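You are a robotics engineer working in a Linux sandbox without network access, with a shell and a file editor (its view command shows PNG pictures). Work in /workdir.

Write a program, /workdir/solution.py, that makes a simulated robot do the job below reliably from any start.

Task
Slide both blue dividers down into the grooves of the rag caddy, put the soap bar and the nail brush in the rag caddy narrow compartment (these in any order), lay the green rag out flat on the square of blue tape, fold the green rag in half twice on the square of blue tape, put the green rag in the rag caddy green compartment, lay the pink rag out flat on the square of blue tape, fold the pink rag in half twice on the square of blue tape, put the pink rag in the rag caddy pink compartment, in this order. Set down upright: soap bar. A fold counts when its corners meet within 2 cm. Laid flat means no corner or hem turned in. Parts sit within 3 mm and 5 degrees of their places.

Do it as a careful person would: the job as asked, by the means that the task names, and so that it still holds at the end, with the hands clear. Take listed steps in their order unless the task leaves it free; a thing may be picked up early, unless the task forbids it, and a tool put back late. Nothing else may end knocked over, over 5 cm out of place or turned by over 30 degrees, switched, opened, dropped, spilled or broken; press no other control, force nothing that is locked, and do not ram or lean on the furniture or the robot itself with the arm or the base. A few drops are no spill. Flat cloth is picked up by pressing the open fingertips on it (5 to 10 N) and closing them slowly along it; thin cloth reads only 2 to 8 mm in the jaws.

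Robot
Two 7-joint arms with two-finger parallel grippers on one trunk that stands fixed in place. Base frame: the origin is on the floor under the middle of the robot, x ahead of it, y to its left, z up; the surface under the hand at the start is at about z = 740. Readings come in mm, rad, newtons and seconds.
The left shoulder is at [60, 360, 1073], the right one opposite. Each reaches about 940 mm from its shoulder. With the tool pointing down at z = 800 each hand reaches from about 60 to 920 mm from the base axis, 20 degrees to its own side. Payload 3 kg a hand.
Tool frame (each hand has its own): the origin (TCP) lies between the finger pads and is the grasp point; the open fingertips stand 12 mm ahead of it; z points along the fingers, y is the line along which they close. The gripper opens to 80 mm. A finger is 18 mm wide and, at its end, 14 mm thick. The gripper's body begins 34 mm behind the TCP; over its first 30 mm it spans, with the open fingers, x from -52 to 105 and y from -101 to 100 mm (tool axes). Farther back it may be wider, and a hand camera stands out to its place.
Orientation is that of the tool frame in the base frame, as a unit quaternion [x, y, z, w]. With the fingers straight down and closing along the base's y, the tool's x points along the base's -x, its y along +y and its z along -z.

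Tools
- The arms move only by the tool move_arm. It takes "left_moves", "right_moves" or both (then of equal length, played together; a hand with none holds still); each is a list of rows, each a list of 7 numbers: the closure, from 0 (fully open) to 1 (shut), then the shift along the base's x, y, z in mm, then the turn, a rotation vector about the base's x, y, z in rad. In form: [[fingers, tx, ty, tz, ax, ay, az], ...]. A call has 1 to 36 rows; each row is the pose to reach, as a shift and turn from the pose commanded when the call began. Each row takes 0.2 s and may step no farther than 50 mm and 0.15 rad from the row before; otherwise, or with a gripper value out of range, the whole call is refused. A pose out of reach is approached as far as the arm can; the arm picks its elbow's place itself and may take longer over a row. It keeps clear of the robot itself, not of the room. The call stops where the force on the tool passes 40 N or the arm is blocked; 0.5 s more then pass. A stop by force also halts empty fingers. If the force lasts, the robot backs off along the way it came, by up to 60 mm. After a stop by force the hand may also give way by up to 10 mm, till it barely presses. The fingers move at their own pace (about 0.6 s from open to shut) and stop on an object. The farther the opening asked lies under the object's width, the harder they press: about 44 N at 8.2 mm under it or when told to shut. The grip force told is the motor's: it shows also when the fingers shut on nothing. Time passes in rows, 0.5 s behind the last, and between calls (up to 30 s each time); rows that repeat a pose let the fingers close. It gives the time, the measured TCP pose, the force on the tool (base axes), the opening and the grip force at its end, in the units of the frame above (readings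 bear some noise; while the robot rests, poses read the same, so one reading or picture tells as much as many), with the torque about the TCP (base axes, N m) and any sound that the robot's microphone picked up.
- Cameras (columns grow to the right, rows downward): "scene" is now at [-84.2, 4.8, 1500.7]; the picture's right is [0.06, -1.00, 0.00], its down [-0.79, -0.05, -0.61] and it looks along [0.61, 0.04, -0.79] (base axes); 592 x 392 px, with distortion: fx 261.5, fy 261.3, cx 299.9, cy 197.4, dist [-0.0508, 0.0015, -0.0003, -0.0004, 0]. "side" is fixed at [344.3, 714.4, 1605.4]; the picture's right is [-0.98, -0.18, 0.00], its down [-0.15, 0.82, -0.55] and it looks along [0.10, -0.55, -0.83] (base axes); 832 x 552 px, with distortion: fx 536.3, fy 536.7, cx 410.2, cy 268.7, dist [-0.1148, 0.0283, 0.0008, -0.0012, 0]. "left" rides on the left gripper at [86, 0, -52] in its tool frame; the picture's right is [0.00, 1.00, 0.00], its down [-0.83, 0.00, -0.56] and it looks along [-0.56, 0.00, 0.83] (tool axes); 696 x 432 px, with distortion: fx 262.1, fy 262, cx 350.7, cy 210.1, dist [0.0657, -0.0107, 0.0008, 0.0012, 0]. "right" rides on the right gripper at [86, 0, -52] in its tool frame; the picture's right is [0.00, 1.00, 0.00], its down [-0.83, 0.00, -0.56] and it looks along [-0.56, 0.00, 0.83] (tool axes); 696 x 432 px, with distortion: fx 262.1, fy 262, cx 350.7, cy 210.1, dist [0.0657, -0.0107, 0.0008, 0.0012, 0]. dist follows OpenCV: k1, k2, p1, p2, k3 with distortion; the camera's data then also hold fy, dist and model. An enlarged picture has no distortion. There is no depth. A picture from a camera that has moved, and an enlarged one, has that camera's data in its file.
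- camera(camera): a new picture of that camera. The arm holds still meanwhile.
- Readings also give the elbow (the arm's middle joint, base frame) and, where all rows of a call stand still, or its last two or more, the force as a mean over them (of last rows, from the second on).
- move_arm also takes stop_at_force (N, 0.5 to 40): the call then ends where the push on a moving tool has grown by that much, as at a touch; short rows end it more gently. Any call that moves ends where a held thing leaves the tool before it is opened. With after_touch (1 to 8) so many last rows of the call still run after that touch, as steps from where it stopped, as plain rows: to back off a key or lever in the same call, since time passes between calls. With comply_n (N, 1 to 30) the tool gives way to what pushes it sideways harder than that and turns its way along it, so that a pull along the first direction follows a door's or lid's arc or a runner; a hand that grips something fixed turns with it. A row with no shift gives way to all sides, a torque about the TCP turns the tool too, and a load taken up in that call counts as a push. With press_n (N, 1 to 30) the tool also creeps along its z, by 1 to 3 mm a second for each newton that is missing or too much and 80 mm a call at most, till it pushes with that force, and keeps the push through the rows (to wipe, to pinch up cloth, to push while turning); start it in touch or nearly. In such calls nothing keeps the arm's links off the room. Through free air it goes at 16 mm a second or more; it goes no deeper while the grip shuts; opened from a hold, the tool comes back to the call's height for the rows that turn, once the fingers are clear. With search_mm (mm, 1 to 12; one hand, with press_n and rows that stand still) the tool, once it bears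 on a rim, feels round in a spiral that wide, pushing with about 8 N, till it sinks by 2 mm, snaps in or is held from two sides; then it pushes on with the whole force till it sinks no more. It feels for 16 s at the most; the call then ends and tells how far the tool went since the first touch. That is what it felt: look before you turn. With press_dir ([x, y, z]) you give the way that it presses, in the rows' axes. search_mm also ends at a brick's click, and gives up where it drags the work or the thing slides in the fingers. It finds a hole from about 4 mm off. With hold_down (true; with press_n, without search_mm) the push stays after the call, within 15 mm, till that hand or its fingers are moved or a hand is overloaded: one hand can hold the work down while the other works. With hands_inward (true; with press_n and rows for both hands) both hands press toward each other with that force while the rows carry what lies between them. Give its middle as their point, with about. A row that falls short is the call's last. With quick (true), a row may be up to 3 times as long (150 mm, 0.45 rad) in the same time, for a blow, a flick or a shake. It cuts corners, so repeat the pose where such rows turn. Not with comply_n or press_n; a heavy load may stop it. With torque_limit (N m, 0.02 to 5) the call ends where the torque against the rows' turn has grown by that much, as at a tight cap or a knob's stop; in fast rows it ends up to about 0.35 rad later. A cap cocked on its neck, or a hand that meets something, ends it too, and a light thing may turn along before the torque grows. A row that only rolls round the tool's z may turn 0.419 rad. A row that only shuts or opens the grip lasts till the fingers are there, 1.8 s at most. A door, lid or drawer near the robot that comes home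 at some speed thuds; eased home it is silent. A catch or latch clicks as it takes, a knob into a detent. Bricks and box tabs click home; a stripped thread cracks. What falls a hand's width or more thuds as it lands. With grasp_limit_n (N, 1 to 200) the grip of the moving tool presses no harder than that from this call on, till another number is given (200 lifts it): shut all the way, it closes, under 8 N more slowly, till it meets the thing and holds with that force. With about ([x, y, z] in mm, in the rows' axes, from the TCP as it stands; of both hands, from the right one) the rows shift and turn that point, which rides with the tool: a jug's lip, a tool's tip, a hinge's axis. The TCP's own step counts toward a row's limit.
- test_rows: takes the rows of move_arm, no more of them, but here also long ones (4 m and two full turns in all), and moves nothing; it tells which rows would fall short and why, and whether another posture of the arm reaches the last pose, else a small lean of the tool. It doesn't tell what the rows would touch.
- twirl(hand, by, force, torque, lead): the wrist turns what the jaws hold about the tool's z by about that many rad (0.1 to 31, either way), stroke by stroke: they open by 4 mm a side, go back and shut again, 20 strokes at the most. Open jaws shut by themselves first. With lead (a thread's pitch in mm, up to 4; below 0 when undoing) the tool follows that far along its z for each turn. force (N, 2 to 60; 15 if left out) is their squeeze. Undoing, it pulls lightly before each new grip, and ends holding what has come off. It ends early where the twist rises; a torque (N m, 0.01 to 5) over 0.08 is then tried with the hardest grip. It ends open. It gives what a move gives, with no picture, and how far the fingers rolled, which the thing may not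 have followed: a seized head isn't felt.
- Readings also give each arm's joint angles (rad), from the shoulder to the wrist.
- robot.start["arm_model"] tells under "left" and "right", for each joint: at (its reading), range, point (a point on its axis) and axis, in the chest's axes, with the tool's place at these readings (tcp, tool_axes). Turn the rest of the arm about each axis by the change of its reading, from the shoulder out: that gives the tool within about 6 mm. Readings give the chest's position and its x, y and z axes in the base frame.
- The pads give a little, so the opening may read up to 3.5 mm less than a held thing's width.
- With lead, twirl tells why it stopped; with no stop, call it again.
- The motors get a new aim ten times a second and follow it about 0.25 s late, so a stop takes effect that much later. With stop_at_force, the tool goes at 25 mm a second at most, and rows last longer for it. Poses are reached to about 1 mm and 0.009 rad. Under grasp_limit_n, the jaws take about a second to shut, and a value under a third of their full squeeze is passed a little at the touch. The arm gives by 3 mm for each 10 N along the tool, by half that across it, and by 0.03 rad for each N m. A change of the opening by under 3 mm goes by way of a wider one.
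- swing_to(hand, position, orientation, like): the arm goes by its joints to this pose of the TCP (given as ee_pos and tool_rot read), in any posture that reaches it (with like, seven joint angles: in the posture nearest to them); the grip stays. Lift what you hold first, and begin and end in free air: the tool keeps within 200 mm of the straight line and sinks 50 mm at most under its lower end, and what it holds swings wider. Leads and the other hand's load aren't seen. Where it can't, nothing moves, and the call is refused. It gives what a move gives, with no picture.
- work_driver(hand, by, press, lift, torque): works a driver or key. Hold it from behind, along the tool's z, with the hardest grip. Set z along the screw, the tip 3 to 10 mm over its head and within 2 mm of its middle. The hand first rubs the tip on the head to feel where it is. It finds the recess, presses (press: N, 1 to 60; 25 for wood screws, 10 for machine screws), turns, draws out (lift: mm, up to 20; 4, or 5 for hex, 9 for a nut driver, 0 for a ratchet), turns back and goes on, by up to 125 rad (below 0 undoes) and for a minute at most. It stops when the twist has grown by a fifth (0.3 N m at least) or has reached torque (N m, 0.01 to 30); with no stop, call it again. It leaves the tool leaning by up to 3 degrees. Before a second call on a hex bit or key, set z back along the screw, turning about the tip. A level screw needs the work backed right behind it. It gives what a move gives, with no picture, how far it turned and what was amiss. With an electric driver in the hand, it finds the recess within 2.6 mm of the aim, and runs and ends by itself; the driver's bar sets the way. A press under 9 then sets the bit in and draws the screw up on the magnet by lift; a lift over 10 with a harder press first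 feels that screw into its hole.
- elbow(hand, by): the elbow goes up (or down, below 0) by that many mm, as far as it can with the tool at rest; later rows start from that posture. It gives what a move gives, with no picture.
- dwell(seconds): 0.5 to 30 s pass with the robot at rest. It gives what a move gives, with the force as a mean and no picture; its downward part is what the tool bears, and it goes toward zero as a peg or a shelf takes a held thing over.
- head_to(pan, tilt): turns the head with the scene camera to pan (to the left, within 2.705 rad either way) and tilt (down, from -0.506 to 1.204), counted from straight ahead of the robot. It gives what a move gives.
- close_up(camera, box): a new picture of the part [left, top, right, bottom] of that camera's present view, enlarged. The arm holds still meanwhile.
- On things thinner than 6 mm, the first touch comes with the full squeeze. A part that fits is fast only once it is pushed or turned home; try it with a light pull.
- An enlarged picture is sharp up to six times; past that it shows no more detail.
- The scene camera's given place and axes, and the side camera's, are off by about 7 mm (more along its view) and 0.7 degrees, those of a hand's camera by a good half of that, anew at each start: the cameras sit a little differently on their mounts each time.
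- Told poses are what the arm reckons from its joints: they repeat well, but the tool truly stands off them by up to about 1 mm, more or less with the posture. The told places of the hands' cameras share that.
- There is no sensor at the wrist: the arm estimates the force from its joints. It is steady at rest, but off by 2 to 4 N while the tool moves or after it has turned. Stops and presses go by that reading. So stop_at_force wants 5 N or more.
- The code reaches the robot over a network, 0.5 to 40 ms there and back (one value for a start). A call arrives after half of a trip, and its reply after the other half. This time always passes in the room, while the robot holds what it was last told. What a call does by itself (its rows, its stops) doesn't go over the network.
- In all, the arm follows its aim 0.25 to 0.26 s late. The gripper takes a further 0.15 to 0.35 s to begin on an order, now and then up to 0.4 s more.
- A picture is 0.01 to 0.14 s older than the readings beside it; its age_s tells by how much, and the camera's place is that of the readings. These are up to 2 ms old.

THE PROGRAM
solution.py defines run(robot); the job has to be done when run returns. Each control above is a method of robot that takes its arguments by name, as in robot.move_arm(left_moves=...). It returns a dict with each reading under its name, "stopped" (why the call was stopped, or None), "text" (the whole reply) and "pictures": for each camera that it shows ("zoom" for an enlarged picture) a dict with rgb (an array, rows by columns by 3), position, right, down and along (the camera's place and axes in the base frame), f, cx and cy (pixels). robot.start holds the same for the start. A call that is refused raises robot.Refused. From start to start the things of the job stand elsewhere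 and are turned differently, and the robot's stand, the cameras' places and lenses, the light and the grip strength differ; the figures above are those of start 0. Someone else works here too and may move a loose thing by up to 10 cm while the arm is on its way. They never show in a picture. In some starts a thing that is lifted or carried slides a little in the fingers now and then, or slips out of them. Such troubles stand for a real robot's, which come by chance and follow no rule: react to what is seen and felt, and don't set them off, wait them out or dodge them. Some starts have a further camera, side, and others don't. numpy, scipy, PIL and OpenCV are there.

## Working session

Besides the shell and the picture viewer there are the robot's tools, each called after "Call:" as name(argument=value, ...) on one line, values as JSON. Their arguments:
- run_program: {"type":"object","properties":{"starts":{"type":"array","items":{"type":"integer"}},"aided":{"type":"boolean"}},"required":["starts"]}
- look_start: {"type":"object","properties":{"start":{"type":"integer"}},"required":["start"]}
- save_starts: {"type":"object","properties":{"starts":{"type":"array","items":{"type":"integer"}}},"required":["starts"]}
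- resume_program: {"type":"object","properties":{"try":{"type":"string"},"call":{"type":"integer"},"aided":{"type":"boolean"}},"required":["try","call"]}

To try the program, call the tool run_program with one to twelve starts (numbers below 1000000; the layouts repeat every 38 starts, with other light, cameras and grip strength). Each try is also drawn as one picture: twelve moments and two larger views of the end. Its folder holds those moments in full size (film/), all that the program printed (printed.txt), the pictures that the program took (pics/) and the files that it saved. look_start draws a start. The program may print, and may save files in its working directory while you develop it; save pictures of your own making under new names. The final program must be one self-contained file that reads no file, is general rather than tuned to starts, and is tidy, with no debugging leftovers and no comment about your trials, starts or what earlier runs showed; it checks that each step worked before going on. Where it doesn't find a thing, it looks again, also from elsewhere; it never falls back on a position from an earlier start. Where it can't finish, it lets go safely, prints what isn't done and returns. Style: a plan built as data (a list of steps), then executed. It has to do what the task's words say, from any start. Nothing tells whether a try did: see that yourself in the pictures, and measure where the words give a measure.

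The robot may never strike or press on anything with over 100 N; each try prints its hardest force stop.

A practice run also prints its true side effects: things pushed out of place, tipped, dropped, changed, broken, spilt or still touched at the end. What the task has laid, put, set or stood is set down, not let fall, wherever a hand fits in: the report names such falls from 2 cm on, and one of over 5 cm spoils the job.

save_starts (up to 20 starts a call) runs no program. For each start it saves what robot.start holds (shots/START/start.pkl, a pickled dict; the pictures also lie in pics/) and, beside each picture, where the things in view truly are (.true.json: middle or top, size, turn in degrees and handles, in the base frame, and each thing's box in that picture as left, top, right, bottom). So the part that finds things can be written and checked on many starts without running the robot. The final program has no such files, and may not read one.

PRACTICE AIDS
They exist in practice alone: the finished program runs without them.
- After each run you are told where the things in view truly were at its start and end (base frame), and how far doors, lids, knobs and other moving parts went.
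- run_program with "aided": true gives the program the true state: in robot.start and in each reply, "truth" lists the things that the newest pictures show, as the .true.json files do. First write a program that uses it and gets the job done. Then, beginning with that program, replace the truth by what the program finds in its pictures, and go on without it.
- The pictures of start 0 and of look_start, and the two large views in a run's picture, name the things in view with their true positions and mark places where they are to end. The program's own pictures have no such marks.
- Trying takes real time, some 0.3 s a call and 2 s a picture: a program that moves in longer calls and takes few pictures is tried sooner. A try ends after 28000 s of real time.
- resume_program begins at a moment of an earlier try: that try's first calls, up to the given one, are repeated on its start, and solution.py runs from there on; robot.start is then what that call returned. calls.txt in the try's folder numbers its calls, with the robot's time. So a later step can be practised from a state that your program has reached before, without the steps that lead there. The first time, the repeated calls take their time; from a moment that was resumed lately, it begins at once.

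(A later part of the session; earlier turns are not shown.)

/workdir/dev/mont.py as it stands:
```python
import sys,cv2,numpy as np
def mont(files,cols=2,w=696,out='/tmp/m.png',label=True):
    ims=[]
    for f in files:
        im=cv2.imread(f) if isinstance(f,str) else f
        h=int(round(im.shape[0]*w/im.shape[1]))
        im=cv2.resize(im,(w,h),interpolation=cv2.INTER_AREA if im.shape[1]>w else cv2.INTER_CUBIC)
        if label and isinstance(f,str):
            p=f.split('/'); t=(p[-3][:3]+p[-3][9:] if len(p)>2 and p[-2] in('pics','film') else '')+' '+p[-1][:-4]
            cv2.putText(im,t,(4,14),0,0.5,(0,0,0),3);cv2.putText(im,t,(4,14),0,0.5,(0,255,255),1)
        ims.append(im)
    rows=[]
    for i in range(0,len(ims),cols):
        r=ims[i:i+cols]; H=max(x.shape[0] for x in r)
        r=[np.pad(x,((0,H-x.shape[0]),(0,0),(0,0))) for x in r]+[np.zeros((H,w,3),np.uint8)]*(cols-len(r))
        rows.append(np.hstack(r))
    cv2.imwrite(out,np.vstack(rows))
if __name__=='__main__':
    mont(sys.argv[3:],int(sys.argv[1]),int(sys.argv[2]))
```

```bash
cd /workdir/runs; cat 006*12/log.txt | cut -c1-230 | tail -n +4;  grep -h -E 'STOP|TEXT|span' 006*{13,7,1,50,6}/log.txt | cut -c1-230; tail -qn1 006*/log.txt; f=""; for d in 006*; do f="$f $(ls $d/pics/*zoom.png | tail -2 | head -1) $(ls $d/d*.jpg)"; done; python3 ../dev/mont.py 4 490 $f
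```

```text
[18s c16 r24] pinched | r p[ 375.2 -262.8  754.5] y80.9 F[ 0.7 -0.1  5.6] w3.2 g20.0 e[ 223 -293 1347]
[26s c18 r43] scan | l p[ 520.2  204.2 1009.8] y-89.8 F[-1.3  0.1 -2.6] w80.0 g0.0 e[ 149  358 1387] | r p[ 519.4  -45.9 1274.5] y18.6 F[1.6 1.  0.2] w3.2 g19.7 e[ 131 -311 1388]
[34s c29 r67]       TRUE green [[579, -27, 988], [535, -81, 1044], [501, -39, 1278], [497, -89, 1146]] sides [89, 240, 141, 188] open 0.12 top 1288.0
[37s c31 r76]       TRUE green [[519, 19, 988], [554, -45, 1044], [507, -63, 1278], [543, -80, 1144]] sides [92, 239, 140, 186] open 0.13 top 1288.0
[40s c34 r86] took | l p[ 519.    19.4 1003.9] y-89.9 F[-1.7  2.  -2.8] w1.8 g19.5 e[ 201  282 1357] | r p[ 519.7  -45.6 1274.3] y234.8 F[ 2.3 -1.2  0.7] w3.2 g20.5 e[ 132 -309 1388]
[40s c35 r87]       TRUE green [[519, 14, 988], [556, -39, 1044], [507, -62, 1278], [547, -77, 1142]] sides [86, 240, 143, 181] open 0.12 top 1288.0
[53s c38 r119] scan | l p[ 520.1   44.6 1274.7] y-218.8 F[-1.9  1.9 -0.3] w1.8 g20.5 e[ 132  307 1386] | r p[ 519.7 -204.7 1010.6] y89.6 F[ 1.1 -1.9  3.2] w79.8 g0.1 e[ 150 -358 1386]
[67s c57 r167]       TRUE green [[511, 38, 1268], [561, 72, 1022], [579, 29, 929], [469, 69, 1064]] sides [253, 104, 179, 211] open 0.12 top 1282.0
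[75s c59 r190]       TRUE green [[532, 39, 1268], [489, 98, 1023], [555, 79, 926], [491, -9, 1054]] sides [256, 119, 168, 223] open 0.1 top 1282.0
[78s c62 r200] took | l p[ 520.7   44.8 1274.9] y-205.8 F[-1.6  2.5  1.1] w1.8 g19.6 e[ 134  309 1386] | r p[ 490.5    2.9 1063.4] y89.7 F[ 0.8 -2.1  2.2] w2.8 g20.0 e[ 153 -313 1383]
[78s c63 r201]       TRUE green [[532, 39, 1268], [490, 97, 1023], [539, 67, 923], [491, -9, 1055]] sides [255, 115, 160, 222] open 0.08 top 1282.0
[78s c63 r201] span 217.04409690198912
[84s c64 r222] spread | l p[ 620.    67.5 1099.8] y-90.0 F[-1.6  0.2 -0.9] w1.8 g20.1 e[ 188  274 1360] | r p[ 620.9 -149.4 1099.9] y89.7 F[ 1.3 -0.5  1.6] w2.8 g20.0 e[ 170 -302 1375]
[84s c65 r223]       TRUE green [[620, 80, 1093], [579, -147, 1005], [631, -188, 950], [621, -158, 1112]] sides [247, 86, 165, 239] open 0.2 top 1112.0
[88s c66 r240] laid | l p[377.6  67.8 755.7] y-89.9 F[0.5 2.5 2. ] w1.8 g20.1 e[ 192  205 1328] | r p[ 378.7 -149.2  757.5] y89.5 F[ 3.1 -3.4 11.4] w2.8 g19.5 e[ 197 -231 1340]
[93s c70 r259] parked | l p[ 559.8  300.1 1130.2] y0.3 F[-1.3 -0.2  0.2] w32.0 g0.0 e[  92  385 1396] | r p[ 558.4 -300.3 1126.3] y0.2 F[1.1 0.9 0.8] w31.7 g0.0 e[  90 -390 1396]
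[93s c71 r260]       TRUE green [[363, 79, 757], [442, -161, 743], [514, -196, 747], [337, -163, 750]] sides [253, 80, 180, 243] open 0.35 top 767.0
[81s c63 r203] span 195.52567606327298
[43s c32 r50]    STOP move_arm stopped in row 11 (left hand): the force on the tool passed its limit at 40 N (the readings are from after the stop); the commanded pose is now the me
[76s c60 r84]    STOP move_arm stopped in row 6 (right hand): the force on the tool passed its limit at 40 N (the readings are from after the stop); the commanded pose is now the me
[76s c60 r84]    TEXT the right wrist leant on something, up to 31 N
[78s c62 r87]    TEXT the right wrist leant on something, up to 22 N
[78s c63 r88] span 773.1659136304445
[78s c64 r89]    STOP move_arm stopped in row 2 (right hand): the arm was blocked; the commanded pose is now the measured one
[78s c64 r89]    TEXT the right wrist leant on something, up to 26 N
[80s c66 r91]    STOP move_arm stopped in row 4 (right hand): the arm was blocked; the commanded pose is now the measured one
[80s c66 r91]    TEXT the right wrist leant on something, up to 28 N
[81s c69 r93]    TEXT the right wrist leant on something, up to 4 N
[74s c63 r187] span 206.64358204405963
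[80s c63 r213] span 214.07220744412396
[46s c32 r54]    STOP move_arm stopped in row 11 (left hand): the force on the tool passed its limit at 40 N (the readings are from after the stop); the commanded pose is now the me
[77s c60 r89]    STOP move_arm stopped in row 6 (right hand): the force on the tool passed its limit at 40 N (the readings are from after the stop); the commanded pose is now the me
[77s c60 r89]    TEXT the right wrist leant on something, up to 16 N
[78s c62 r91]    TEXT the right wrist leant on something, up to 5 N
[78s c63 r92] span 670.0227608074221
[80s c64 r94]    STOP move_arm stopped in row 3 (right hand): the force on the tool passed its limit at 40 N (the readings are from after the stop); the commanded pose is now the me
[80s c64 r94]    TEXT the right wrist leant on something, up to 13 N
[81s c66 r96]    STOP move_arm stopped in row 6 (right hand): the arm was blocked; the commanded pose is now the measured one
[81s c66 r96]    TEXT the right wrist leant on something, up to 30 N
[82s c69 r98]    TEXT the right wrist leant on something, up to 13 N
[84s c70 r100]    STOP move_arm stopped in row 7 (right hand): the arm was blocked; the commanded pose is now the measured one
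[84s c70 r100]    TEXT the right wrist leant on something, up to 30 N
[90s c71 r242]       TRUE green [[379, 84, 750], [380, -173, 742], [610, -212, 744], [352, -152, 741]] sides [257, 233, 265, 238] open 0.51 top 765.0
[93s c71 r260]       TRUE green [[363, 79, 757], [442, -161, 743], [514, -196, 747], [337, -163, 750]] sides [253, 80, 180, 243] open 0.35 top 767.0
[97s c71 r265]       TRUE pink [[286, -204, 741], [323, 8, 741], [360, -230, 741], [425, -260, 741]] sides [215, 241, 72, 150] open 0.43 top 767.0
[95s c71 r264]       TRUE green [[361, 85, 744], [618, 57, 741], [603, -205, 744], [346, -171, 741]] sides [259, 262, 259, 256] open 0.96 top 748.0
[84s c71 r101]       TRUE pink [[593, -379, 742], [603, -256, 749], [549, -236, 743], [481, -445, 741]] sides [124, 58, 220, 130] open 0.36 top 798.0
[87s c71 r104]       TRUE pink [[591, -473, 741], [596, -348, 741], [572, -396, 743], [477, -534, 741]] sides [125, 54, 168, 129] open 0.37 top 790.0
```

View /tmp/m.png

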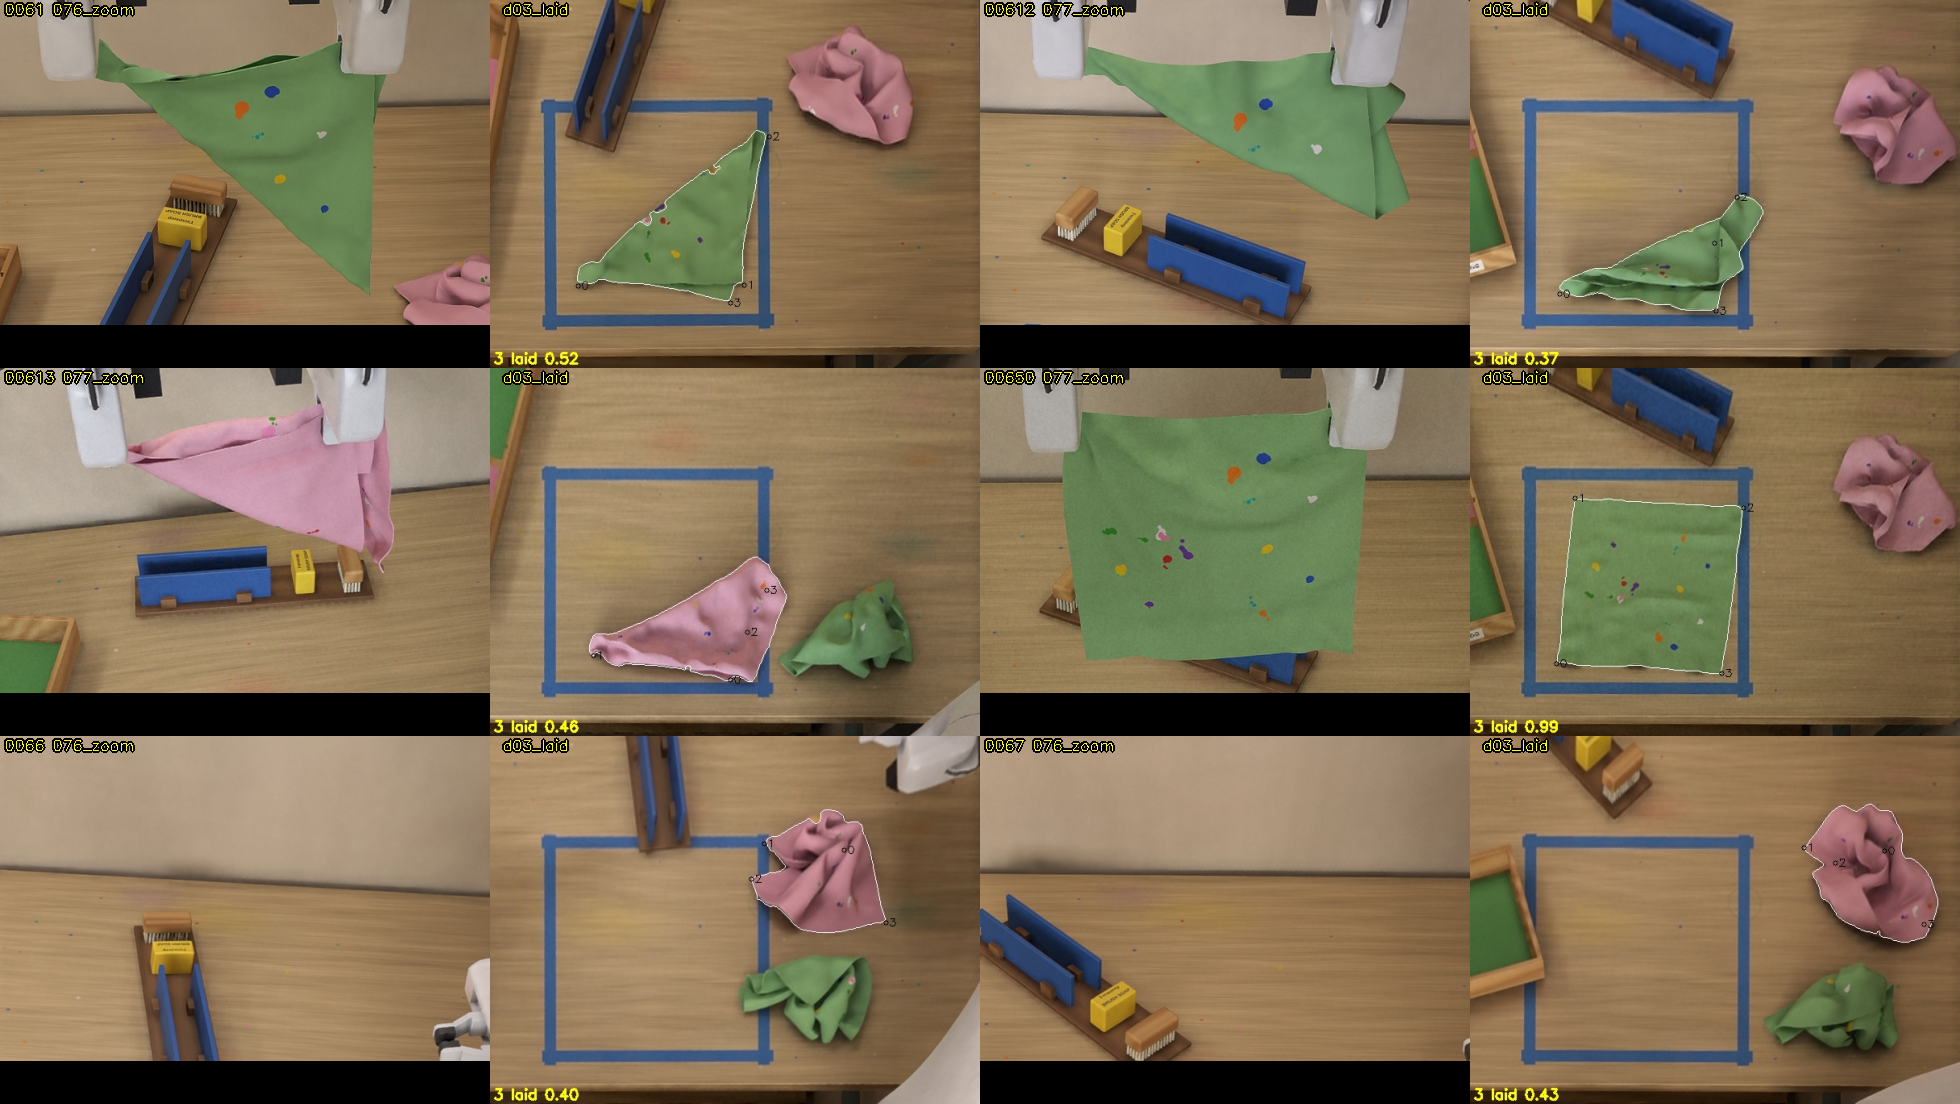

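```bash
cd /workdir; ls; ls dev runs
```

```text
dev
pics
runs
shots
solution.py
start0
tr.py
dev:
build.py
col.py
dbg.py
e1.py
e2.py
e3.py
e4.py
e5.py
elib.py
ik.py
lib0.py
mont.py
off.py
p1_base.py
p2_rig.py
p3_fit.py
p4_cal.py

runs:
002_start0
003_start12
003_start13
003_start6
003_start7
004_start12
004_start13
004_start6
004_start7
005_start1
005_start12
005_start13
005_start7
006_start1
006_start12
006_start13
006_start50
006_start6
006_start7
```

```bash
cd /workdir/dev; cat p1_base.py p2_rig.py
```

```text
import math

import cv2
import numpy as np
from scipy import ndimage, optimize
from scipy.spatial.transform import Rotation

# Lengths are in mm, angles in rad, places in the base frame.
HANDS = ("left", "right")
SIGN = {"left": 1.0, "right": -1.0}
SHOULDER = {"left": np.array([60.0, 360.0]), "right": np.array([60.0, -360.0])}
REACH = (250.0, 785.0)
TIP = 12.0
DOWN = np.diag([-1.0, 1.0, -1.0])


class Trouble(Exception):
    """A step cannot be finished."""


def vec(*values):
    return np.array(values, float)


def at(xy, z):
    return vec(xy[0], xy[1], z)


def norm(v):
    return float(np.linalg.norm(v))


def unit(v):
    return np.asarray(v, float) / max(norm(v), 1e-9)


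def heading(angle):
    return vec(math.cos(angle), math.sin(angle))


def bearing(v):
    return math.atan2(v[1], v[0])


def left_of(v):
    return vec(-v[1], v[0])


def wrap(angle, period=2 * math.pi):
    return (angle + period / 2) % period - period / 2


def turn(rotvec):
    return Rotation.from_rotvec(rotvec).as_matrix()


def rotvec_of(matrix):
    return Rotation.from_matrix(matrix).as_rotvec()


def to_world(pose, points):
    """Points of a thing's own frame in the base frame; its pose is (x, y, yaw)."""
    points = np.array(points, float)
    c, s = math.cos(pose[2]), math.sin(pose[2])
    points[..., :2] = points[..., :2] @ np.array([[c, s], [-s, c]]) + pose[:2]
    return points


def to_own(pose, points):
    points = np.array(points, float)
    c, s = math.cos(pose[2]), math.sin(pose[2])
    points[..., :2] = (points[..., :2] - pose[:2]) @ np.array([[c, -s], [s, c]])
    return points


def rectangle(half_x, half_y, centre=(0.0, 0.0)):
    return np.array([[-1, -1], [1, -1], [1, 1], [-1, 1]]) * vec(half_x, half_y) + centre


# ---------------------------------------------------------------- pictures


class View:
    """A picture with its camera's geometry, corrected by fix (a turn and a shift in the camera's axes)."""

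    def __init__(self, picture, camera, fix, wood=None):
        self.camera = camera
        self.rgb = np.asarray(picture["rgb"], np.float32)
        self.size = vec(self.rgb.shape[1], self.rgb.shape[0])
        self.told_place = np.array(picture["position"], float)
        u, _, vt = np.linalg.svd(np.array([picture["right"], picture["down"], picture["along"]], float))
        self.told_axes = u @ vt
        self.focal = vec(picture["f"], picture.get("fy") or picture["f"])
        self.centre = vec(picture["cx"], picture["cy"])
        self.dist = np.zeros(5) if picture.get("dist") is None else np.array(picture["dist"], float)
        self.wood = wood
        self.correct(fix)

    def correct(self, fix):
        self.axes = turn(fix[:3]) @ self.told_axes
        self.place = self.told_place + fix[3:] @ self.told_axes

    def project(self, points):
        local = (np.asarray(points, float) - self.place) @ self.axes.T
        depth = np.maximum(local[..., 2], 1.0)
        x, y = local[..., 0] / depth, local[..., 1] / depth
        k1, k2, p1, p2, k3 = self.dist
        r2 = np.minimum(x * x + y * y, 3.5)
        gain = 1 + r2 * (k1 + r2 * (k2 + r2 * k3))
        u = x * gain + 2 * p1 * x * y + p2 * (r2 + 2 * x * x)
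        v = y * gain + 2 * p2 * x * y + p1 * (r2 + 2 * y * y)
        return np.stack([u, v], -1) * self.focal + self.centre

    def rays(self, pixels):
        pixels = np.asarray(pixels, float)
        flat = ((pixels - self.centre) / self.focal).reshape(-1, 1, 2)
        criteria = (cv2.TERM_CRITERIA_COUNT, 20, 0)
        flat = cv2.undistortPointsIter(flat, np.eye(3), self.dist, None, None, criteria).reshape(-1, 2)
        return (np.c_[flat, np.ones(len(flat))] @ self.axes).reshape(*pixels.shape[:-1], 3)

    def on_level(self, pixels, z):
        rays = self.rays(pixels)
        return self.place + rays * ((z - self.place[2]) / rays[..., 2])[..., None]

    def inside(self, pixels, margin=1.0):
        return np.all((pixels >= margin) & (pixels <= self.size - 1 - margin), axis=-1)

    def sample(self, pixels):
        maps = np.asarray(pixels, np.float32)
        return cv2.remap(self.rgb, maps[..., 0], maps[..., 1], cv2.INTER_LINEAR, borderMode=cv2.BORDER_REPLICATE)

    def tint(self, rgb):
        """Red and blue against green, on a log scale on which the table's wood is at zero."""
        log = np.log(rgb + 4.0)
        return np.stack([log[..., 0] - log[..., 1], log[..., 2] - log[..., 1]], -1) - self.wood


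def has_colour(tint, name):
    red, blue = tint[..., 0], tint[..., 1]
    if name == "green":
        return (red < -0.2) & (blue < 0.02 - 0.35 * (red + 0.2)) & (blue > -0.6)
    if name == "pink":
        return (red > 0.02) & (blue > 0.19) & (blue < 0.62)
    if name == "blue":
        return (red < -0.28) & (blue > 0.42)
    if name == "yellow":
        return (blue < -0.42) & (red < 0.16) & (red > -0.2)
    raise ValueError(name)


class TopView:
    """A picture redrawn as a map of the level z; rows run along x and columns along y."""

    def __init__(self, view, low, high, z, step):
        self.low, self.step = np.array(low, float), step
        xs, ys = np.arange(low[0], high[0], step), np.arange(low[1], high[1], step)
        self.grid = np.stack(np.meshgrid(xs, ys, indexing="ij"), -1)
        pixels = view.project(np.dstack([self.grid, np.full(self.grid.shape[:2], z)]))
        self.seen = view.inside(pixels)
        self.rgb = view.sample(pixels)
        self.tint = view.tint(cv2.GaussianBlur(self.rgb, (0, 0), 0.8))

    def mask(self, colour):
        return has_colour(self.tint, colour) & self.seen

    def world(self, cells):
        return self.low + np.asarray(cells, float) * self.step

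    def cells(self, points):
        return (np.asarray(points, float)[..., :2] - self.low) / self.step

    def lookup(self, layer, points):
        cells = np.rint(self.cells(points)).astype(int)
        valid = np.all((cells >= 0) & (cells < layer.shape[:2]), axis=-1)
        cells = np.clip(cells, 0, np.array(layer.shape[:2]) - 1)
        return layer[cells[..., 0], cells[..., 1]] * valid

    def filled(self, polygon):
        layer = np.zeros(self.seen.shape, np.uint8)
        cv2.fillPoly(layer, [np.rint(self.cells(polygon)[:, ::-1]).astype(np.int32)], 1)
        return layer > 0


def wood_tint(view, table_z):
    """The commonest tint on the table top, which takes out a camera's colour cast."""
    view.wood = np.zeros(2)
    top = TopView(view, (280, -450), (900, 600), table_z, 4.0)
    tints = top.tint[top.seen]
    tints = tints[(tints[:, 0] > 0.0) & (tints[:, 0] < 0.4) & (tints[:, 1] < -0.12) & (tints[:, 1] > -0.55)]
    if len(tints) < 200:
        return vec(0.17, -0.31)
    wood = np.median(tints, axis=0)
    for radius in (0.1, 0.07, 0.05, 0.04):
        wood = np.median(tints[np.linalg.norm(tints - wood, axis=1) < radius], axis=0)
    return wood


# ---------------------------------------------------------------- the robot


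class Aim:
    """A waypoint of one hand; what is left out stays as it is. pace is the longest step of a row."""

    def __init__(self, place=None, yaw=None, pitch=None, roll=None, gap=None, pace=48.0, rows=1):
        place = [None] * 3 if place is None else list(place)
        self.values = place + [yaw, pitch, roll, gap]
        self.pace, self.rows = pace, rows

    def after(self, before):
        return np.array([b if v is None else v for v, b in zip(self.values, before)], float)


def attitude(state):
    """Fingers down and closing across the heading yaw; pitch leans the tips toward the hand's camera."""
    return turn([0, 0, state[3]]) @ turn([state[5], 0, 0]) @ turn([0, state[4], 0]) @ DOWN


class Rig:
    """The arms and cameras, in absolute poses: place, yaw, pitch, roll and the gap between the fingers."""

    def __init__(self, robot):
        self.robot = robot
        self.reading = robot.start
        self.table = 740.0
        self.yaw = {hand: 0.0 for hand in HANDS}
        self.gap = {hand: self.width(hand) for hand in HANDS}
        self.gap = {h: 0.0 if robot.start[h + "_grip_force"] > 3 else g for h, g in self.gap.items()}  #D
        self.fix = {camera: np.zeros(6) for camera in HANDS + ("scene",)}
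        self.wood = {}
        self.wide = {}
        for camera in self.fix:
            if camera not in robot.start["pictures"]: continue  #D
            self.wide[camera] = View(robot.start["pictures"][camera], camera, self.fix[camera])
            self.wood[camera] = self.wide[camera].wood = wood_tint(self.wide[camera], self.table)

    def place(self, hand):
        return np.array(self.reading[hand + "_ee_pos"], float)

    def axes(self, hand):
        return Rotation.from_quat(self.reading[hand + "_tool_rot"]).as_matrix()

    def force(self, hand):
        return np.array(self.reading[hand + "_contact_force"], float)

    def width(self, hand):
        return float(self.reading[hand + "_width"])

    def state(self, hand):
        yaw, roll, pitch = Rotation.from_matrix(self.axes(hand) @ DOWN).as_euler("ZXY")
        self.yaw[hand] += wrap(yaw - self.yaw[hand])
        return np.r_[self.place(hand), self.yaw[hand], pitch, roll, self.gap[hand]]

    def call(self, control, **arguments):
        reply = getattr(self.robot, control)(**arguments)
        if "left_ee_pos" in reply:
            self.reading = reply
        dbg_reply(self, control, reply)  #D
        return reply

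    def move(self, paths, rest=0, **options):
        """Takes each hand in paths through its list of aims, in step. Returns why it stopped, or None."""
        tracks = {hand: [self.state(hand)] for hand in paths}
        for index in range(max(len(path) for path in paths.values())):
            aims = {hand: path[index] if index < len(path) else Aim() for hand, path in paths.items()}
            ends = {hand: aim.after(tracks[hand][-1]) for hand, aim in aims.items()}
            count = 1
            for hand, aim in aims.items():
                change = ends[hand] - tracks[hand][-1]
                count = max(count, aim.rows, math.ceil(norm(change[:3]) / aim.pace), math.ceil(
                    (norm(change[3:5]) + abs(change[5])) / 0.14))
            for hand in paths:
                tracks[hand] += list(np.linspace(tracks[hand][-1], ends[hand], count + 1)[1:])
        for track in tracks.values():
            track += [track[-1]] * rest
        for first in range(0, len(next(iter(tracks.values()))) - 1, 36):
            rows = {}
            for hand, track in tracks.items():
                origin, part = track[first], track[first + 1:first + 37]
                rows[hand + "_moves"] = [
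                    [float(np.clip(1 - s[6] / 80, 0, 1)), *(s[:3] - origin[:3]).tolist(),
                     *rotvec_of(attitude(s) @ attitude(origin).T).tolist()] for s in part]
                self.yaw[hand], self.gap[hand] = part[-1][3], part[-1][6]
            stopped = self.call("move_arm", **rows, **options)["stopped"]
            if stopped:
                return stopped
        return None

    def go(self, hand, *aims, **options):
        return self.move({hand: list(aims)}, **options)

    def look(self, camera):
        picture = self.call("camera", camera=camera)["pictures"][camera]
        self.wide[camera] = View(picture, camera, self.fix[camera], self.wood[camera])
        return self.wide[camera]

    def zoom(self, camera, points):
        """A close-up that takes in the points. A hand's camera must have had a look from its present pose."""
        wide = self.wide[camera]
        wide.correct(self.fix[camera])
        pixels = wide.project(points).reshape(-1, 2)
        low, high = pixels.min(axis=0), pixels.max(axis=0)
        half = wide.size / 2 * np.clip(np.max((high - low + 4) / wide.size), 1 / 6, 1)
        middle = np.clip((low + high) / 2, half, wide.size - half)
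        box = [int(v) for v in np.r_[np.floor(middle - half), np.floor(middle + half)]]
        picture = self.call("close_up", camera=camera, box=box)["pictures"]["zoom"]
        return View(picture, camera, self.fix[camera], self.wood[camera])


def reach_of(hand, xy):
    return norm(np.asarray(xy)[:2] - SHOULDER[hand])


def reaches(hand, xy, margin=0.0):
    return REACH[0] + margin <= reach_of(hand, xy) <= REACH[1] - margin


def wrist_strain(hand, xy, yaw):
    """How far the last joint stands from the middle of its range, which spans 2.86 rad either way."""
    return abs(yaw - bearing(np.asarray(xy)[:2] - SHOULDER[hand]) + SIGN[hand] * math.pi / 4)


def easy_yaw(hand, xy, yaw, period=math.pi):
    """Of the yaws that are the same but for the period, the one that suits the wrist best."""
    best = bearing(np.asarray(xy)[:2] - SHOULDER[hand]) - SIGN[hand] * (0.4 if period < 4 else math.pi / 4)
    return best + wrap(yaw - best, period)
```

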